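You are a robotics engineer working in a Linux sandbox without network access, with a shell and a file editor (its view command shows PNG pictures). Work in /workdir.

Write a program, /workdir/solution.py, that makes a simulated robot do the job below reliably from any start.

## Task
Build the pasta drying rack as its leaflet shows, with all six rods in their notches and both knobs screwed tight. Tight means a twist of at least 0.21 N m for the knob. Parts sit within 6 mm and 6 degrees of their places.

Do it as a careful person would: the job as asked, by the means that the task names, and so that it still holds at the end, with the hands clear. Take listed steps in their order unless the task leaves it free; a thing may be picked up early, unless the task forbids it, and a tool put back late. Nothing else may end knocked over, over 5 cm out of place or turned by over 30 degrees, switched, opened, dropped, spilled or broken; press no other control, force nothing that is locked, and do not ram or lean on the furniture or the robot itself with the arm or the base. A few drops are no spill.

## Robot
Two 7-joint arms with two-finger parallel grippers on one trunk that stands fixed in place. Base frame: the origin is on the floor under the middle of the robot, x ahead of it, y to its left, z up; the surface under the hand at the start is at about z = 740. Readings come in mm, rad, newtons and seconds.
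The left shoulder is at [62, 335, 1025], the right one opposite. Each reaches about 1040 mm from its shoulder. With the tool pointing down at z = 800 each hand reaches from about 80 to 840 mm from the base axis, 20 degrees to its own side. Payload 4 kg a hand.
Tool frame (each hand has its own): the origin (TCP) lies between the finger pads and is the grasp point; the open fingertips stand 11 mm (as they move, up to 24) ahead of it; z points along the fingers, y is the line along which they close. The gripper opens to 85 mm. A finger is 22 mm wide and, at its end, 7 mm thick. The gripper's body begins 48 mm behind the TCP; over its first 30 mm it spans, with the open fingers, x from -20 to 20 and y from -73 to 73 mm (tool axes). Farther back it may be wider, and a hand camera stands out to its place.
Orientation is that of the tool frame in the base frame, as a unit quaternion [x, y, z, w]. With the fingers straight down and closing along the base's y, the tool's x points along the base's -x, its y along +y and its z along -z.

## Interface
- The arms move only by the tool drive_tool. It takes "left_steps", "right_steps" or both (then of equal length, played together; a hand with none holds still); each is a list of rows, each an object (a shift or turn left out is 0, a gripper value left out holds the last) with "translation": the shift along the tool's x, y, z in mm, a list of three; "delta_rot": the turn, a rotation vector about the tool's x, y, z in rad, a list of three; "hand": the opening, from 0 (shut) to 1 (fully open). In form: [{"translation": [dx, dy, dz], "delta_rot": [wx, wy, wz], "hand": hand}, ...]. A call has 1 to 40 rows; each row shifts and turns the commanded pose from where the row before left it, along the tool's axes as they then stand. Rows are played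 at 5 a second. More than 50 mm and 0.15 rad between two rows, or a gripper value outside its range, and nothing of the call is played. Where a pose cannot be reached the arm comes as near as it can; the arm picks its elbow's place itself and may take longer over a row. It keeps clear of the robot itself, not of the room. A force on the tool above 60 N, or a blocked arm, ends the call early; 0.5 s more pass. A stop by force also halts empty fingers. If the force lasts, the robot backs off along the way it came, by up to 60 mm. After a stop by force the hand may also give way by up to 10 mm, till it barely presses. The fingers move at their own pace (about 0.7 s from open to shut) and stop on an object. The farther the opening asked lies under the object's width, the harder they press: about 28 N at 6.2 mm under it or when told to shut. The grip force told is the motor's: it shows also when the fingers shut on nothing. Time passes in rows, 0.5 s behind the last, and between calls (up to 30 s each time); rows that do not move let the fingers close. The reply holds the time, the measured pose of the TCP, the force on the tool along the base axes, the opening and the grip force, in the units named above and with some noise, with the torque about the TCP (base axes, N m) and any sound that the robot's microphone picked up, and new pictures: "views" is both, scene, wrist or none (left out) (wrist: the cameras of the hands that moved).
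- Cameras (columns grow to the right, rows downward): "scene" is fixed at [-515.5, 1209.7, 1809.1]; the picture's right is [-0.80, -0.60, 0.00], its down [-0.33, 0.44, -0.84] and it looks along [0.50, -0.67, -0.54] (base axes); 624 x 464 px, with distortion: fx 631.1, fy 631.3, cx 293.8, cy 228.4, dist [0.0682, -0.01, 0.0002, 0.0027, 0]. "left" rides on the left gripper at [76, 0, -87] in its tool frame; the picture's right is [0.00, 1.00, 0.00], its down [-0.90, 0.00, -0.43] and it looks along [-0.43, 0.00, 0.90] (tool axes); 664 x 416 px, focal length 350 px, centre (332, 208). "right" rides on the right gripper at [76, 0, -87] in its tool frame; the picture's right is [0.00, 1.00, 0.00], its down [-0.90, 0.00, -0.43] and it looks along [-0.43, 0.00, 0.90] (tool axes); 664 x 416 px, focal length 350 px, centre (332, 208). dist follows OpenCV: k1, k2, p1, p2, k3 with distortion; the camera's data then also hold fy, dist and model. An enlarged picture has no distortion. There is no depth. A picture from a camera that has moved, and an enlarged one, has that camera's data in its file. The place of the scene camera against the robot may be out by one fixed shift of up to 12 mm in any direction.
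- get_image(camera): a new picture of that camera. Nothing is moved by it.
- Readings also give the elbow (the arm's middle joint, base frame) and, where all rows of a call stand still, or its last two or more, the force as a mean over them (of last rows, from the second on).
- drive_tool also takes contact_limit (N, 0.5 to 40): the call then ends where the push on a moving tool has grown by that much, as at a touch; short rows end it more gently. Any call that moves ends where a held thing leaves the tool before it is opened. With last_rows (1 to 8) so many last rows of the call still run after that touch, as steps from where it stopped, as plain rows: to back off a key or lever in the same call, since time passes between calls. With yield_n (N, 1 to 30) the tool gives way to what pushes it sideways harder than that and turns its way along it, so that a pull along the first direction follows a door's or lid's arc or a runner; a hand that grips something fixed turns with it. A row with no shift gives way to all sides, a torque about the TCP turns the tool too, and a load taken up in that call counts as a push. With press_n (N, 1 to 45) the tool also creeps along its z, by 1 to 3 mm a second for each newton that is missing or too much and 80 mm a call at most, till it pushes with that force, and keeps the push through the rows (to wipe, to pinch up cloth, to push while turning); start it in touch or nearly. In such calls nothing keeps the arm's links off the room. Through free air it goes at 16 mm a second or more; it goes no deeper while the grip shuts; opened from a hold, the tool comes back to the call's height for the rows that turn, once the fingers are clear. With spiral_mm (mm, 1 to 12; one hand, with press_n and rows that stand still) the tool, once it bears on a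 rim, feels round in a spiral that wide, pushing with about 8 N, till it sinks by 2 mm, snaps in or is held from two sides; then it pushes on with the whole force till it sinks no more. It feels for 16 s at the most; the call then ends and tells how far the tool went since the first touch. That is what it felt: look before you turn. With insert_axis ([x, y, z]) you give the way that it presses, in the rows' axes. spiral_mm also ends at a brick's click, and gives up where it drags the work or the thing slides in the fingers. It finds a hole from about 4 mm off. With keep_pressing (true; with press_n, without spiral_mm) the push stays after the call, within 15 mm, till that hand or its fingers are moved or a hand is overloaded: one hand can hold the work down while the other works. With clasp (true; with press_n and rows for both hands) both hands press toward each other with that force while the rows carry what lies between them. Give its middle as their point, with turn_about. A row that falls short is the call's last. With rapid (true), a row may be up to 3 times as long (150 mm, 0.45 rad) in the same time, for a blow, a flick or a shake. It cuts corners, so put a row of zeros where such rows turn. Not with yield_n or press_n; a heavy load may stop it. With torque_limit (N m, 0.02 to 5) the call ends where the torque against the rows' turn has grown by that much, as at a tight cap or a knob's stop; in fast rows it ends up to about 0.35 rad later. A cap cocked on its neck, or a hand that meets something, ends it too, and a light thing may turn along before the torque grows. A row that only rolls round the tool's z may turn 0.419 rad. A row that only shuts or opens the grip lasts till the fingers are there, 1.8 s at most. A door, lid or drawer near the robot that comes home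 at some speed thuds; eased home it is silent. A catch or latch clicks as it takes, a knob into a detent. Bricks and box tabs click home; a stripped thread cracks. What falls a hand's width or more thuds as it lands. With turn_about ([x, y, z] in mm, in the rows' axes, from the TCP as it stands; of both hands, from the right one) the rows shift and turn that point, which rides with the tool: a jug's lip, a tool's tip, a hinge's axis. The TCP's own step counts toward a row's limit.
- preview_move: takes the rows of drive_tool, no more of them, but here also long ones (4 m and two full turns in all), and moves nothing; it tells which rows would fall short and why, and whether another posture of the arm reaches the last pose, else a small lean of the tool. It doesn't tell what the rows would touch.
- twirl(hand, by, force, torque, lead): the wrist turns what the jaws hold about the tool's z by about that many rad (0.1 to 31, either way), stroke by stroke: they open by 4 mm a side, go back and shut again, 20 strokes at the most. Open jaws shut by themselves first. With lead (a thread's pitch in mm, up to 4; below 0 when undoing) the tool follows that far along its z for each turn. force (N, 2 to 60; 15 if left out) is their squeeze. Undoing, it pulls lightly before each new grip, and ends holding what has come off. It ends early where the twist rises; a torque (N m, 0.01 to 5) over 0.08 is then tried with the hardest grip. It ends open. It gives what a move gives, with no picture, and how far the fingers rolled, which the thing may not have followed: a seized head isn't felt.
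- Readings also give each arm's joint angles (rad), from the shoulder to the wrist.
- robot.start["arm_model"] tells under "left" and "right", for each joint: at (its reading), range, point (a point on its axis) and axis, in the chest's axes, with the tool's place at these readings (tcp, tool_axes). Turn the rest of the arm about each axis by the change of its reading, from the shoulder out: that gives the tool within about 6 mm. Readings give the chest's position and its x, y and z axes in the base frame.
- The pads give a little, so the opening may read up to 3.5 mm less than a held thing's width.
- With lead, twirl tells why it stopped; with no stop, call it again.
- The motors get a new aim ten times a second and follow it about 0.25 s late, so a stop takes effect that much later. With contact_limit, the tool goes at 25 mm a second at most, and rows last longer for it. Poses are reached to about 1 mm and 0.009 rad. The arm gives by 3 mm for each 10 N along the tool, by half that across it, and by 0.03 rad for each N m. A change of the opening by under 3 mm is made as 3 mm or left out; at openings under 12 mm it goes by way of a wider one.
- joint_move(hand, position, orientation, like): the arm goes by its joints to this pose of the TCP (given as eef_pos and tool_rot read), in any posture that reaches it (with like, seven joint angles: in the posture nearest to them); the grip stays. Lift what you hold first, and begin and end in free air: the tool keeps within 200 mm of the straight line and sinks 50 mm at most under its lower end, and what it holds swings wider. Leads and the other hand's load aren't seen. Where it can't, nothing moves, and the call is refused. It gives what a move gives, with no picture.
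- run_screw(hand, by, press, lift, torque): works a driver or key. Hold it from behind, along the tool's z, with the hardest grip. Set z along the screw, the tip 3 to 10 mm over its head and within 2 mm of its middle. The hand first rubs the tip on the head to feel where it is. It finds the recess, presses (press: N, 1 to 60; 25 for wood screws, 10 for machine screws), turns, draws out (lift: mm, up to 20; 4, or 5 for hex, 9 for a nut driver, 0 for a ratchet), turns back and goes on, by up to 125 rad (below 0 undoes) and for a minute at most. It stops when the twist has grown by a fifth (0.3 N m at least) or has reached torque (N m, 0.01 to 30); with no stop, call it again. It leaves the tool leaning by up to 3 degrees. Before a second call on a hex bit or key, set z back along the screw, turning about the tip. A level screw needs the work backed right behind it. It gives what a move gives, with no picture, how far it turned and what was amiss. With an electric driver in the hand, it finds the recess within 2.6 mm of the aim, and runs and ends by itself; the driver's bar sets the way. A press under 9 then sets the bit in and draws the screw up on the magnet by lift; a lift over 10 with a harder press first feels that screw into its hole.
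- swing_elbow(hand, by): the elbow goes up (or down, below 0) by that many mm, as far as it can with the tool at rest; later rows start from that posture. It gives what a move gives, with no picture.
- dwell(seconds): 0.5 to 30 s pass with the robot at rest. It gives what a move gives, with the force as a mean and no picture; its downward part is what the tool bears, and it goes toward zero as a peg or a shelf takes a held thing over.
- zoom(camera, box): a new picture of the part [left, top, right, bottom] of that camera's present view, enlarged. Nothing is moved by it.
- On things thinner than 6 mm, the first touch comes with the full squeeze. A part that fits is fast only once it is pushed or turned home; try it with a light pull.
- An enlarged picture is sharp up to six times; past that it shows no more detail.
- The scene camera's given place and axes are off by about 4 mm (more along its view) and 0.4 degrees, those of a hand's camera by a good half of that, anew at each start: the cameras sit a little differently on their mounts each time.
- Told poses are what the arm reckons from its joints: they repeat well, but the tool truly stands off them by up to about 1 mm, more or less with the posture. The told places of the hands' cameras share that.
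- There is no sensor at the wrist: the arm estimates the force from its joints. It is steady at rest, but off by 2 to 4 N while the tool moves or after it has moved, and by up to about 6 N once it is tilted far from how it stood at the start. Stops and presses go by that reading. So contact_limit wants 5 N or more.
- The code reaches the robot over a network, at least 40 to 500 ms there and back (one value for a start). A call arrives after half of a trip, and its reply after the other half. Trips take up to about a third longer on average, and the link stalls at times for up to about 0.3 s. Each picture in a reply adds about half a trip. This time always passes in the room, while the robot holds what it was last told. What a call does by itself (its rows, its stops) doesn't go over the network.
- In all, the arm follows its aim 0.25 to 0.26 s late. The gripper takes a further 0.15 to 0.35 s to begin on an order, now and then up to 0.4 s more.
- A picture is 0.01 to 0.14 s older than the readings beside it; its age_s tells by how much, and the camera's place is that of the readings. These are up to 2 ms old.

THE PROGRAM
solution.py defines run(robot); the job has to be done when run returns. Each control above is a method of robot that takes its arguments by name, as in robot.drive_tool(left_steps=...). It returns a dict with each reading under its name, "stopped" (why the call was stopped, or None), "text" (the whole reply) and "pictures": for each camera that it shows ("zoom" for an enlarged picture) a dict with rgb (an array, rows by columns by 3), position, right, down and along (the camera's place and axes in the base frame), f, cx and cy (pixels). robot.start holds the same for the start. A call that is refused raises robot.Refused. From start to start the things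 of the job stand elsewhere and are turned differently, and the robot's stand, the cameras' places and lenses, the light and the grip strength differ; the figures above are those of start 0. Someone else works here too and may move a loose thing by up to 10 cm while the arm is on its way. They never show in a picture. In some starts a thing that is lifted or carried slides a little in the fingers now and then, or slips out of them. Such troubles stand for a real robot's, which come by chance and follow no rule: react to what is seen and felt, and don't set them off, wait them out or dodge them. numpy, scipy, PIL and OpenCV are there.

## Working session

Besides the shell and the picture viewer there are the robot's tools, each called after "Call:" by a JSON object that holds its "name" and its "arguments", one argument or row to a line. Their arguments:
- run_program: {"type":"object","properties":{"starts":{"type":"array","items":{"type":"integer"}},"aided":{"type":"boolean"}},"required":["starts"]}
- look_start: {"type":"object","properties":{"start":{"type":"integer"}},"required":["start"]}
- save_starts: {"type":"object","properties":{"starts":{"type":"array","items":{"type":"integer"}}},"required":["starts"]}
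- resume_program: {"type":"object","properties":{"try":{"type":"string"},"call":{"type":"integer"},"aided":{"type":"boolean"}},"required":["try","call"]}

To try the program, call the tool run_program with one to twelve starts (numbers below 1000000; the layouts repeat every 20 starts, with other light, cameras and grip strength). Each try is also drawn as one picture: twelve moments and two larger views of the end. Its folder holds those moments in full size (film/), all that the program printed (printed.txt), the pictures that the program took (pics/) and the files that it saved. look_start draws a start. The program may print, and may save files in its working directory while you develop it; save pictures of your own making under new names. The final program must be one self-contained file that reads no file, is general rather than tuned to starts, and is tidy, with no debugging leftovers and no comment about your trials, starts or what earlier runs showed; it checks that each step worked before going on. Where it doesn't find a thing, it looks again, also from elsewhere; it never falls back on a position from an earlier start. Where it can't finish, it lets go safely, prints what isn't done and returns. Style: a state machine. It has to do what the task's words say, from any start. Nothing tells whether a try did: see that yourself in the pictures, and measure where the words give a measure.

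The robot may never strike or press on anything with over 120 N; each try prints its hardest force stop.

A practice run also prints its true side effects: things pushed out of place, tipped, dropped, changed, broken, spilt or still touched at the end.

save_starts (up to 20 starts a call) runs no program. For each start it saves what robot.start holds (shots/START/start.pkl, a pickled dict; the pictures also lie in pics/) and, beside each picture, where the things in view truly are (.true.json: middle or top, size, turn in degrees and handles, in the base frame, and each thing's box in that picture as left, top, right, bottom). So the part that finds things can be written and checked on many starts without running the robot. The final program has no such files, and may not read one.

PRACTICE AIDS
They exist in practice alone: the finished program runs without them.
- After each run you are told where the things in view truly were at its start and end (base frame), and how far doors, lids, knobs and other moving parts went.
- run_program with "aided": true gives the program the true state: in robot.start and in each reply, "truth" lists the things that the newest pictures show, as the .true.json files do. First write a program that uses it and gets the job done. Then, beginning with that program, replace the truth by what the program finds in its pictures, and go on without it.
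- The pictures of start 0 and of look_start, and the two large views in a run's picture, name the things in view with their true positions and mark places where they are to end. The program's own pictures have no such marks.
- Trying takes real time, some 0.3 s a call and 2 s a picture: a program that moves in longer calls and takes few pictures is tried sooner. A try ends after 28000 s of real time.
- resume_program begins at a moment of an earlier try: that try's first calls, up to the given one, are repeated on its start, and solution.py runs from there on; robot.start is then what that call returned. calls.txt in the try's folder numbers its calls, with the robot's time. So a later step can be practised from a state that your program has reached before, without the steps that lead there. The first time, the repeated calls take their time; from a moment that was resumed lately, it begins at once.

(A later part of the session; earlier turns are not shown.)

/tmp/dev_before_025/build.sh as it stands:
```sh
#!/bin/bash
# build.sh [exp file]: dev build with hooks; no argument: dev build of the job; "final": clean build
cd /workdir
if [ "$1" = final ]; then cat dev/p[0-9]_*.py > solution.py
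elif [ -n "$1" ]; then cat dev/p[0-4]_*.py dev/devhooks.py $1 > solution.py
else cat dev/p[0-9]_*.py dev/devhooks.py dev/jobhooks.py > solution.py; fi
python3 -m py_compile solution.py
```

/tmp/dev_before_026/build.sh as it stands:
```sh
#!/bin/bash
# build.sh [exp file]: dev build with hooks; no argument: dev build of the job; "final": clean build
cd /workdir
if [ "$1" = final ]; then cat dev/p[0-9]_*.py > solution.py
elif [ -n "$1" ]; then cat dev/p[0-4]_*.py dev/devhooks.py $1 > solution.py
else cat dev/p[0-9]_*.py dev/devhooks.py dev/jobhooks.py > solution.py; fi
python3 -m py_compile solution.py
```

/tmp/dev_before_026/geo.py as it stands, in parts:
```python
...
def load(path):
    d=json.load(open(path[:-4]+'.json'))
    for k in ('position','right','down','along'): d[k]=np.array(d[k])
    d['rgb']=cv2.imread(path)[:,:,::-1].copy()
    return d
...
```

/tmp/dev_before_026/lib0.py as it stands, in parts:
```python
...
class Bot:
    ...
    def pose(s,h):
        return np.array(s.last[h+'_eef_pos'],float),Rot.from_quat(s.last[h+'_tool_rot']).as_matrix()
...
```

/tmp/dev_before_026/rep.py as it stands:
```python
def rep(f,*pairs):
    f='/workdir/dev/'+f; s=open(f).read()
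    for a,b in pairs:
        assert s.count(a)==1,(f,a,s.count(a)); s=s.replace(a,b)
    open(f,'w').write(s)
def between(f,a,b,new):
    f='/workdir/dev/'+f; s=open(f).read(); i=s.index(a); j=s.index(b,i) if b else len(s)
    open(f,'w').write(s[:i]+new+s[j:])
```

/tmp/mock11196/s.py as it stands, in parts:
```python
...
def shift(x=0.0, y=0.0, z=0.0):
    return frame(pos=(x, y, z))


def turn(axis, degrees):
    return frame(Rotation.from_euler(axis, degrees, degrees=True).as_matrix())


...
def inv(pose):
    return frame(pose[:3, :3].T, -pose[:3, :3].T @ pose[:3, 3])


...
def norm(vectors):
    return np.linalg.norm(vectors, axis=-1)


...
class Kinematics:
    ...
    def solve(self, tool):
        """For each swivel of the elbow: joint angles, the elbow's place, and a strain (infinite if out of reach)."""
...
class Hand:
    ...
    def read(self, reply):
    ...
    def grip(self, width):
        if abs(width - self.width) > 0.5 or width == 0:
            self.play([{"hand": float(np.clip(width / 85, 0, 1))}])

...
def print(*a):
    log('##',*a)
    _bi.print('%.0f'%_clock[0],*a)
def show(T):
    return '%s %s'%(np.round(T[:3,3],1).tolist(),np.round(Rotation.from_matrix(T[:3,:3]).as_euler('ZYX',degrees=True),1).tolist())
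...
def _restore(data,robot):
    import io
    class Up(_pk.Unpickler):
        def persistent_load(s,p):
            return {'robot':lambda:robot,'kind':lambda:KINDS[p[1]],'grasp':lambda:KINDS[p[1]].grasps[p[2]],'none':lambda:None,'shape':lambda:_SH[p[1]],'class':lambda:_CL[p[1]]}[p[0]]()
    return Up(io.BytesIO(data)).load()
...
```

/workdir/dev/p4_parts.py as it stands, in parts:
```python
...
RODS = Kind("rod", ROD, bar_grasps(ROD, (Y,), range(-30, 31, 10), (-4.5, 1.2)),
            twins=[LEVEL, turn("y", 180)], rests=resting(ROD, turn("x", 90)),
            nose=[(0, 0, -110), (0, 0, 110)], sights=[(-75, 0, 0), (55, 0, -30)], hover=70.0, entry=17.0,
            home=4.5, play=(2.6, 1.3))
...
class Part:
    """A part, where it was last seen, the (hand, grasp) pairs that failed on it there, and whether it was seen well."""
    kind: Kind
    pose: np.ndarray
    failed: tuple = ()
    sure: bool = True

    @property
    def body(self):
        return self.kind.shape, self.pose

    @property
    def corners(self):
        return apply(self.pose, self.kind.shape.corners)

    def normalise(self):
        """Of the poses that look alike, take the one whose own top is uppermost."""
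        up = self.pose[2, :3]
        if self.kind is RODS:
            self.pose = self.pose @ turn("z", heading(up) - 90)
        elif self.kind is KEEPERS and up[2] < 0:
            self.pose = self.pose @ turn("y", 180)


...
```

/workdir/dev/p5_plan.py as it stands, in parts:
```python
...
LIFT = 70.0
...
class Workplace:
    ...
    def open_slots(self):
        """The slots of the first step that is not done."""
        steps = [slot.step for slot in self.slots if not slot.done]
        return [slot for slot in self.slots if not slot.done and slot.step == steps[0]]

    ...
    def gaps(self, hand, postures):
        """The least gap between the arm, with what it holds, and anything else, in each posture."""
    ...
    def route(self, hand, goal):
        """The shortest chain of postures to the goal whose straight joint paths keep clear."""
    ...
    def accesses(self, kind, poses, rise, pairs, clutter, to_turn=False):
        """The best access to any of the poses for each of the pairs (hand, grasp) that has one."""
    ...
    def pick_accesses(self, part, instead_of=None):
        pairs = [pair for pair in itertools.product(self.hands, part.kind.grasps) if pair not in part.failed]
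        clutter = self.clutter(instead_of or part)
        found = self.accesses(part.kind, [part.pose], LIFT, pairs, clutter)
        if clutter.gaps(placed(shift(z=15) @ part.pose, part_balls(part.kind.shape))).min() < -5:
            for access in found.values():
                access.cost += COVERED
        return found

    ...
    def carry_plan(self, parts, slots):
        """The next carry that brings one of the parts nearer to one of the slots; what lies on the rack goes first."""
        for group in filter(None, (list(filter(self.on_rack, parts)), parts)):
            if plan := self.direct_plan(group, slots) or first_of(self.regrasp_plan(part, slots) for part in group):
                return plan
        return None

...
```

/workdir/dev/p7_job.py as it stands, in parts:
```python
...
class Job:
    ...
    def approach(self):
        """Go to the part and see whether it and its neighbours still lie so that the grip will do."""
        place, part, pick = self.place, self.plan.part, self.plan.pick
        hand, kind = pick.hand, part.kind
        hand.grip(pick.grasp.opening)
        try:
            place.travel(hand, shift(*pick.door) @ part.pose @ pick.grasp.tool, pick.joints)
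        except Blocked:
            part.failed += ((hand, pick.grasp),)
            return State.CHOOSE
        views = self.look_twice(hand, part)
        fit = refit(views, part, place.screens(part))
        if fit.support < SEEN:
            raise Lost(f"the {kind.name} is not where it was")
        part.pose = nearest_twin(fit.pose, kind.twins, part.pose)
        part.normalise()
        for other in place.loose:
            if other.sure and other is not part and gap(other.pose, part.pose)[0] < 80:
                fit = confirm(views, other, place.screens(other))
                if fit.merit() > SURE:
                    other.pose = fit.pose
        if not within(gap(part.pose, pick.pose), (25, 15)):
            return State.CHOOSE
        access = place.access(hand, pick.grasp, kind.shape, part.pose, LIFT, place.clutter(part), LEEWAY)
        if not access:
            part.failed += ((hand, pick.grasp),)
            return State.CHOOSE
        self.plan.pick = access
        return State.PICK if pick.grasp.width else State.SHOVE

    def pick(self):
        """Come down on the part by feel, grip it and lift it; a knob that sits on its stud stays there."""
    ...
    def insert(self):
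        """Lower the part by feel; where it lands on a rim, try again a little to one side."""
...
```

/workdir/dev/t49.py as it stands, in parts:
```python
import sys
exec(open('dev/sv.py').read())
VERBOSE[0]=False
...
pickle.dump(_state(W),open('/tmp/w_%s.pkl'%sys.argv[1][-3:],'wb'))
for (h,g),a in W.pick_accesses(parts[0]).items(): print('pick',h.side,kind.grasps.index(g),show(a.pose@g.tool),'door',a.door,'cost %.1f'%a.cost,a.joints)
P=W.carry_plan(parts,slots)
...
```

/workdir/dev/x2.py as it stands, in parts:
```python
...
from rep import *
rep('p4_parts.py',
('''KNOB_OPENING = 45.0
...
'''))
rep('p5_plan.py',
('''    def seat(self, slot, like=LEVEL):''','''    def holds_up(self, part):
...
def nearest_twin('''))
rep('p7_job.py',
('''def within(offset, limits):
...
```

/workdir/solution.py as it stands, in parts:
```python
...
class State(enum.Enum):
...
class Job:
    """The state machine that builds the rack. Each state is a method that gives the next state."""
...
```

```bash
cd /workdir; export OMP_NUM_THREADS=1; python3 - <<'EOF'
import sys; sys.path.insert(0,'dev')
from rep import *
rep('p4_parts.py',
('''    def normalise(self):
        """Of the poses that look alike, take the one whose own top is uppermost."""
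        up = self.pose[2, :3]
        if self.kind is RODS:
''','''    @property
    def rolls(self):
        """Its pose and, of a steep rod, which may be gripped from any side, that pose rolled all round."""
        steep_rod = self.kind is RODS and abs(self.pose[2, 2]) > 0.5
        return [self.pose @ turn("z", roll) for roll in range(0, 360, 30 if steep_rod else 360)]

    def normalise(self):
        """Of the poses that look alike, take the one whose own top is uppermost."""
        up = self.pose[2, :3]
        if self.kind is RODS and len(self.rolls) == 1:
'''))
rep('p5_plan.py',
("found = self.accesses(part.kind, [part.pose], LIFT, pairs, clutter)\n        if clutter","found = self.accesses(part.kind, part.rolls, LIFT, pairs, clutter)\n        if clutter"))
rep('p7_job.py',
("""        hand, kind = pick.hand, part.kind
        hand.grip(pick.grasp.opening)
""","""        hand, kind, part.pose = pick.hand, part.kind, pick.pose
        hand.grip(pick.grasp.opening)
"""))
EOF
cat > dev/t50.py <<'EOF'
exec(open('dev/sv.py').read())
VERBOSE[0]=False
W=_restore(pickle.load(open('/tmp/w_144.pkl','rb')),None)
slots=W.open_slots(); kind=slots[0].kind; parts=[p for p in W.loose if p.kind is kind]
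for (h,g),a in W.pick_accesses(parts[0]).items(): print('pick',h.side,kind.grasps.index(g),show(a.pose@g.tool),'z',(a.pose@g.tool)[:3,2],'door',a.door,'cost %.1f'%a.cost,a.joints)
P=W.carry_plan(parts,slots)
print(P and (P.pick.hand.side,kind.grasps.index(P.pick.grasp),show(P.put.pose),P.slot is not None))
if P:
    h=P.pick.hand; door=shift(*P.pick.door)@P.pick.pose@P.pick.grasp.tool
    o,_,s=h.arm.solve(door); g=o[np.argmin(np.where(np.isfinite(s),norm(o-P.pick.joints),np.inf))]
    h.width=P.pick.grasp.opening
    print('route in',[q.round(2).tolist() for q in W.route(h,g)])
    tool=P.pick.pose@P.pick.grasp.tool; up=shift(z=LIFT)@tool
    o,_,s=h.arm.solve(up); h.joints=o[np.argmin(np.where(np.isfinite(s),norm(o-P.pick.joints),np.inf))]; h.tool=up
    W.loose.remove(P.part); h.load=Part(RODS,inv(P.pick.grasp.tool)); h.width=12
    t=shift(z=115)@P.put.pose@P.put.grasp.tool
    o,_,s=h.arm.solve(t); g=o[np.argmin(np.where(np.isfinite(s),norm(o-P.put.joints),np.inf))]
    c=W.route(h,g); print('route out',[q.round(2).tolist() for q in c])
    for a,b in zip(c,c[1:]): print(W.gaps(h,np.linspace(a,b,14)).round())
EOF
timeout 500 python3 dev/t50.py
```

```text
pick left 8 [356.64, 257.97, 861.48] [-169.14, -66.79, -141.16] z [-0.58 -0.75 -0.31] door [27.65 35.5  25.  ] cost 1.4 [-0.76  1.2  -0.75  1.64 -0.14  1.45  2.62]
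pick left 9 [356.64, 257.97, 861.48] [10.86, 66.79, 141.16] z [-0.58 -0.75 -0.31] door [27.65 35.5  25.  ] cost 1.3 [-0.56  1.08 -0.39  1.64 -0.36  1.52 -0.25]
pick left 10 [356.01, 258.78, 865.46] [-157.14, -58.41, -151.85] z [-0.51 -0.73 -0.46] door [25.81 36.86 25.  ] cost 1.8 [-0.82  1.08 -0.81  1.75 -0.09  1.31  2.56]
pick left 11 [356.01, 258.78, 865.46] [22.86, 58.41, 151.85] z [-0.51 -0.73 -0.46] door [25.81 36.86 25.  ] cost 1.4 [-0.47  0.92 -0.22  1.75 -0.45  1.43 -0.14]
pick left 12 [354.93, 258.97, 869.09] [-149.92, -49.34, -157.7] z [-0.42 -0.68 -0.6 ] door [23.53 38.36 25.  ] cost 2.2 [-0.87  0.97 -0.89  1.86 -0.04  1.16  2.49]
pick left 13 [354.93, 258.97, 869.09] [30.08, 49.34, 157.7] z [-0.42 -0.68 -0.6 ] door [23.53 38.36 25.  ] cost 1.9 [-0.32  0.76  0.    1.86 -0.56  1.35 -0.02]
pick left 22 [360.31, 262.25, 862.29] [-169.14, -66.79, -141.16] z [-0.58 -0.75 -0.31] door [27.65 35.5  25.  ] cost 2.8 [-0.76  1.2  -0.75  1.62 -0.14  1.47  2.61]
pick left 23 [360.31, 262.25, 862.29] [10.86, 66.79, 141.16] z [-0.58 -0.75 -0.31] door [27.65 35.5  25.  ] cost 2.7 [-0.57  1.09 -0.39  1.62 -0.36  1.54 -0.25]
pick left 24 [359.68, 263.06, 866.27] [-157.14, -58.41, -151.85] z [-0.51 -0.73 -0.46] door [25.81 36.86 25.  ] cost 3.1 [-0.82  1.09 -0.81  1.73 -0.09  1.32  2.56]
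pick left 25 [359.68, 263.06, 866.27] [22.86, 58.41, 151.85] z [-0.51 -0.73 -0.46] door [25.81 36.86 25.  ] cost 2.8 [-0.47  0.92 -0.22  1.73 -0.45  1.44 -0.14]
pick left 26 [358.6, 263.26, 869.9] [-149.92, -49.34, -157.7] z [-0.42 -0.68 -0.6 ] door [23.53 38.36 25.  ] cost 3.6 [-0.87  0.97 -0.89  1.84 -0.04  1.17  2.49]
pick left 27 [358.6, 263.26, 869.9] [30.08, 49.34, 157.7] z [-0.42 -0.68 -0.6 ] door [23.53 38.36 25.  ] cost 3.2 [-0.32  0.77  0.    1.84 -0.55  1.36 -0.02]
('left', 9, '[414.26, 225.56, 954.0] [-106.67, 0.0, 90.0]', True)
route in [[-1.26, 0.32, -2.53, 1.76, 0.55, 1.52, -1.28], [-0.74, 0.9, -0.68, 1.48, -0.36, 1.83, -0.56], [-0.6, 1.08, -0.4, 1.5, -0.34, 1.68, -0.29]]
route out [[-0.59, 0.94, -0.44, 1.65, -0.4, 1.62, -0.32], [-0.78, 1.12, -0.79, 1.2, -0.19, 1.94, -0.65], [-1.13, 0.23, -1.68, 1.75, 0.28, 1.26, -0.31]]
[ 13.  16.  20.  26.  32.  39.  46.  54.  62.  71.  80.  89.  99. 109.]
[109. 108. 107. 108. 102.  93.  87.  83.  83.  85.  89.  95. 102. 102.]
```

```bash
cd /workdir; export OMP_NUM_THREADS=1; cat dev/resume.sh; cat dev/pre.py; sed -n 620,630p runs/026_start144/calls.txt | cut -c1-140; dev/build.sh; (time timeout 400 python3 dev/mock.py 3 0) 2>&1 | tail -8
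```

```text
#!/bin/bash
# resume.sh state.pkl : dev build that resumes from a saved state
cd /workdir; dev/build.sh; b=$(basename $1 .pkl); n=$((10#${b:1:4})); echo "RESUME=($n,'${b:6}','$(base64 -w0 $1)')" >> solution.py; [ -n "$2" ] && cat $2 >> solution.py; python3 -m py_compile solution.py

def PRE(job):
    job.place.trays=[Tray(shift(404,-162,750)@turn('z',3.7),CRADLES),Tray(shift(419,455,750),RIM)]
620 861.9 s joint_move
621 864.4 s joint_move
622 865.5 s dwell
623 865.6 s zoom
624 867.4 s dwell
625 868.4 s dwell
626 871.2 s joint_move
627 875.3 s joint_move
628 876.9 s joint_move
629 882.3 s joint_move
630 884.6 s joint_move
1163 The rack is built and both knobs are tight.
3 sim 1163 s, calls 798, pics 160, real 66 s, built 14 /tmp/mock12407
1180 The rack is built and both knobs are tight.
0 sim 1180 s, calls 790, pics 156, real 30 s, built 14 /tmp/mock12407

real	1m36.243s
user	1m35.578s
sys	0m0.307s
```

```bash
cd /workdir; cat > /tmp/pre144.py <<'EOF'

PATIENCE=3
Job.review=lambda self: State.FINISH
EOF
dev/resume.sh runs/026_start144/s0625_survey.pkl /tmp/pre144.py; tail -c 200 solution.py
```

```text
o9YcesaNQJR0lGJhdWKMBHBsYW6UTowHd2F5X291dJROjAVzdGFsZZSIjAhyZXZpZXdlZJSJjAhwcm9ncmVzc5RLCYwIdHJvdWJsZXOUSwGMB2NhcnJpZXOUSwKMCmFsaWdubWVudHOUSwJ1Yi4=')

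PATIENCE=3
Job.review=lambda self: State.FINISH
```

Call:
{"name": "resume_program", "arguments": {
  "try": "026_start144",
  "call": 625
}}

```text
start 144: the program ran to its end; ended at 1048 s after 101 calls; force stops 0; side effects: none; picture: runs/027_start144/film.png
truly, at the start (base frame, mm): rack base middle [386.0, 133.0, 767.0], turned 163.0 degrees; post middle [431.0, 362.0, 764.0], turned 88.0 degrees; notched arm middle [438.0, 492.0, 761.0], turned -92.0 degrees; keeper strip middle [506.0, -185.0, 763.0], turned 180.0 degrees; post middle [433.0, 424.0, 764.0], turned 88.0 degrees; notched arm middle [348.0, 594.0, 761.0], turned 92.0 degrees; keeper strip middle [551.0, -185.0, 763.0], turned 180.0 degrees; rod middle [277.0, -184.0, 764.0], turned -90.0 degrees; rod middle [314.0, -184.0, 764.0], turned -90.0 degrees; rod middle [351.0, -184.0, 764.0], turned -90.0 degrees; rod middle [388.0, -184.0, 764.0], turned -90.0 degrees; rod middle [425.0, -184.0, 764.0], turned -90.0 degrees; rod middle [462.0, -184.0, 764.0], turned -90.0 degrees; knob middle [285.0, 399.0, 760.0], turned 25.0 degrees; knob middle [235.0, 311.0, 755.0], turned -170.0 degrees; pasta rack leaflet middle [742.0, 143.0, 873.0], turned -79.0 degrees
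truly, at the end (base frame, mm): rack base middle [386.0, 133.0, 767.0], turned 163.0 degrees; post middle [496.0, 100.0, 870.0], turned 163.0 degrees; notched arm middle [497.0, 100.0, 949.0], turned 163.0 degrees; keeper strip middle [506.0, -185.0, 763.0], turned 180.0 degrees; post middle [276.0, 166.0, 870.0], turned 164.0 degrees; notched arm middle [276.0, 166.0, 949.0], turned -16.0 degrees; keeper strip middle [551.0, -185.0, 763.0], turned 180.0 degrees; rod middle [359.0, 41.0, 953.0], turned -17.0 degrees; rod middle [414.0, 225.0, 953.0], turned -17.0 degrees; rod middle [404.0, 192.0, 953.0], turned -17.0 degrees; rod middle [369.0, 73.0, 953.0], turned -17.0 degrees; rod middle [395.0, 159.0, 953.0], turned -17.0 degrees; rod middle [379.0, 106.0, 953.0], turned 163.0 degrees; knob middle [285.0, 399.0, 760.0], turned 25.0 degrees; knob middle [235.0, 311.0, 755.0], turned -170.0 degrees
1048 Not done: keeper strip (2), knob (2)
```

```bash
cd /workdir; cat dev/build.sh; dev/build.sh final; wc solution.py; awk 'length>120' solution.py; grep -n "open(\|pickle\|import\|truth\|_log\|debug" solution.py | head -40
```

```text
#!/bin/bash
# build.sh [exp file]: dev build with hooks; no argument: dev build of the job; "final": clean build
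cd /workdir
if [ "$1" = final ]; then cat dev/p[0-9]_*.py > solution.py
elif [ -n "$1" ]; then cat dev/p[0-4]_*.py dev/devhooks.py $1 > solution.py
else cat dev/p[0-9]_*.py dev/devhooks.py dev/jobhooks.py > solution.py; fi
python3 -m py_compile solution.py
  2386  14289 117851 solution.py
8:import contextlib
9:import copy
10:import enum
11:import functools
12:import itertools
13:from collections import Counter
14:from dataclasses import dataclass, replace
16:import cv2
17:import numpy as np
18:from scipy.ndimage import gaussian_filter1d
19:from scipy.spatial.transform import Rotation
```

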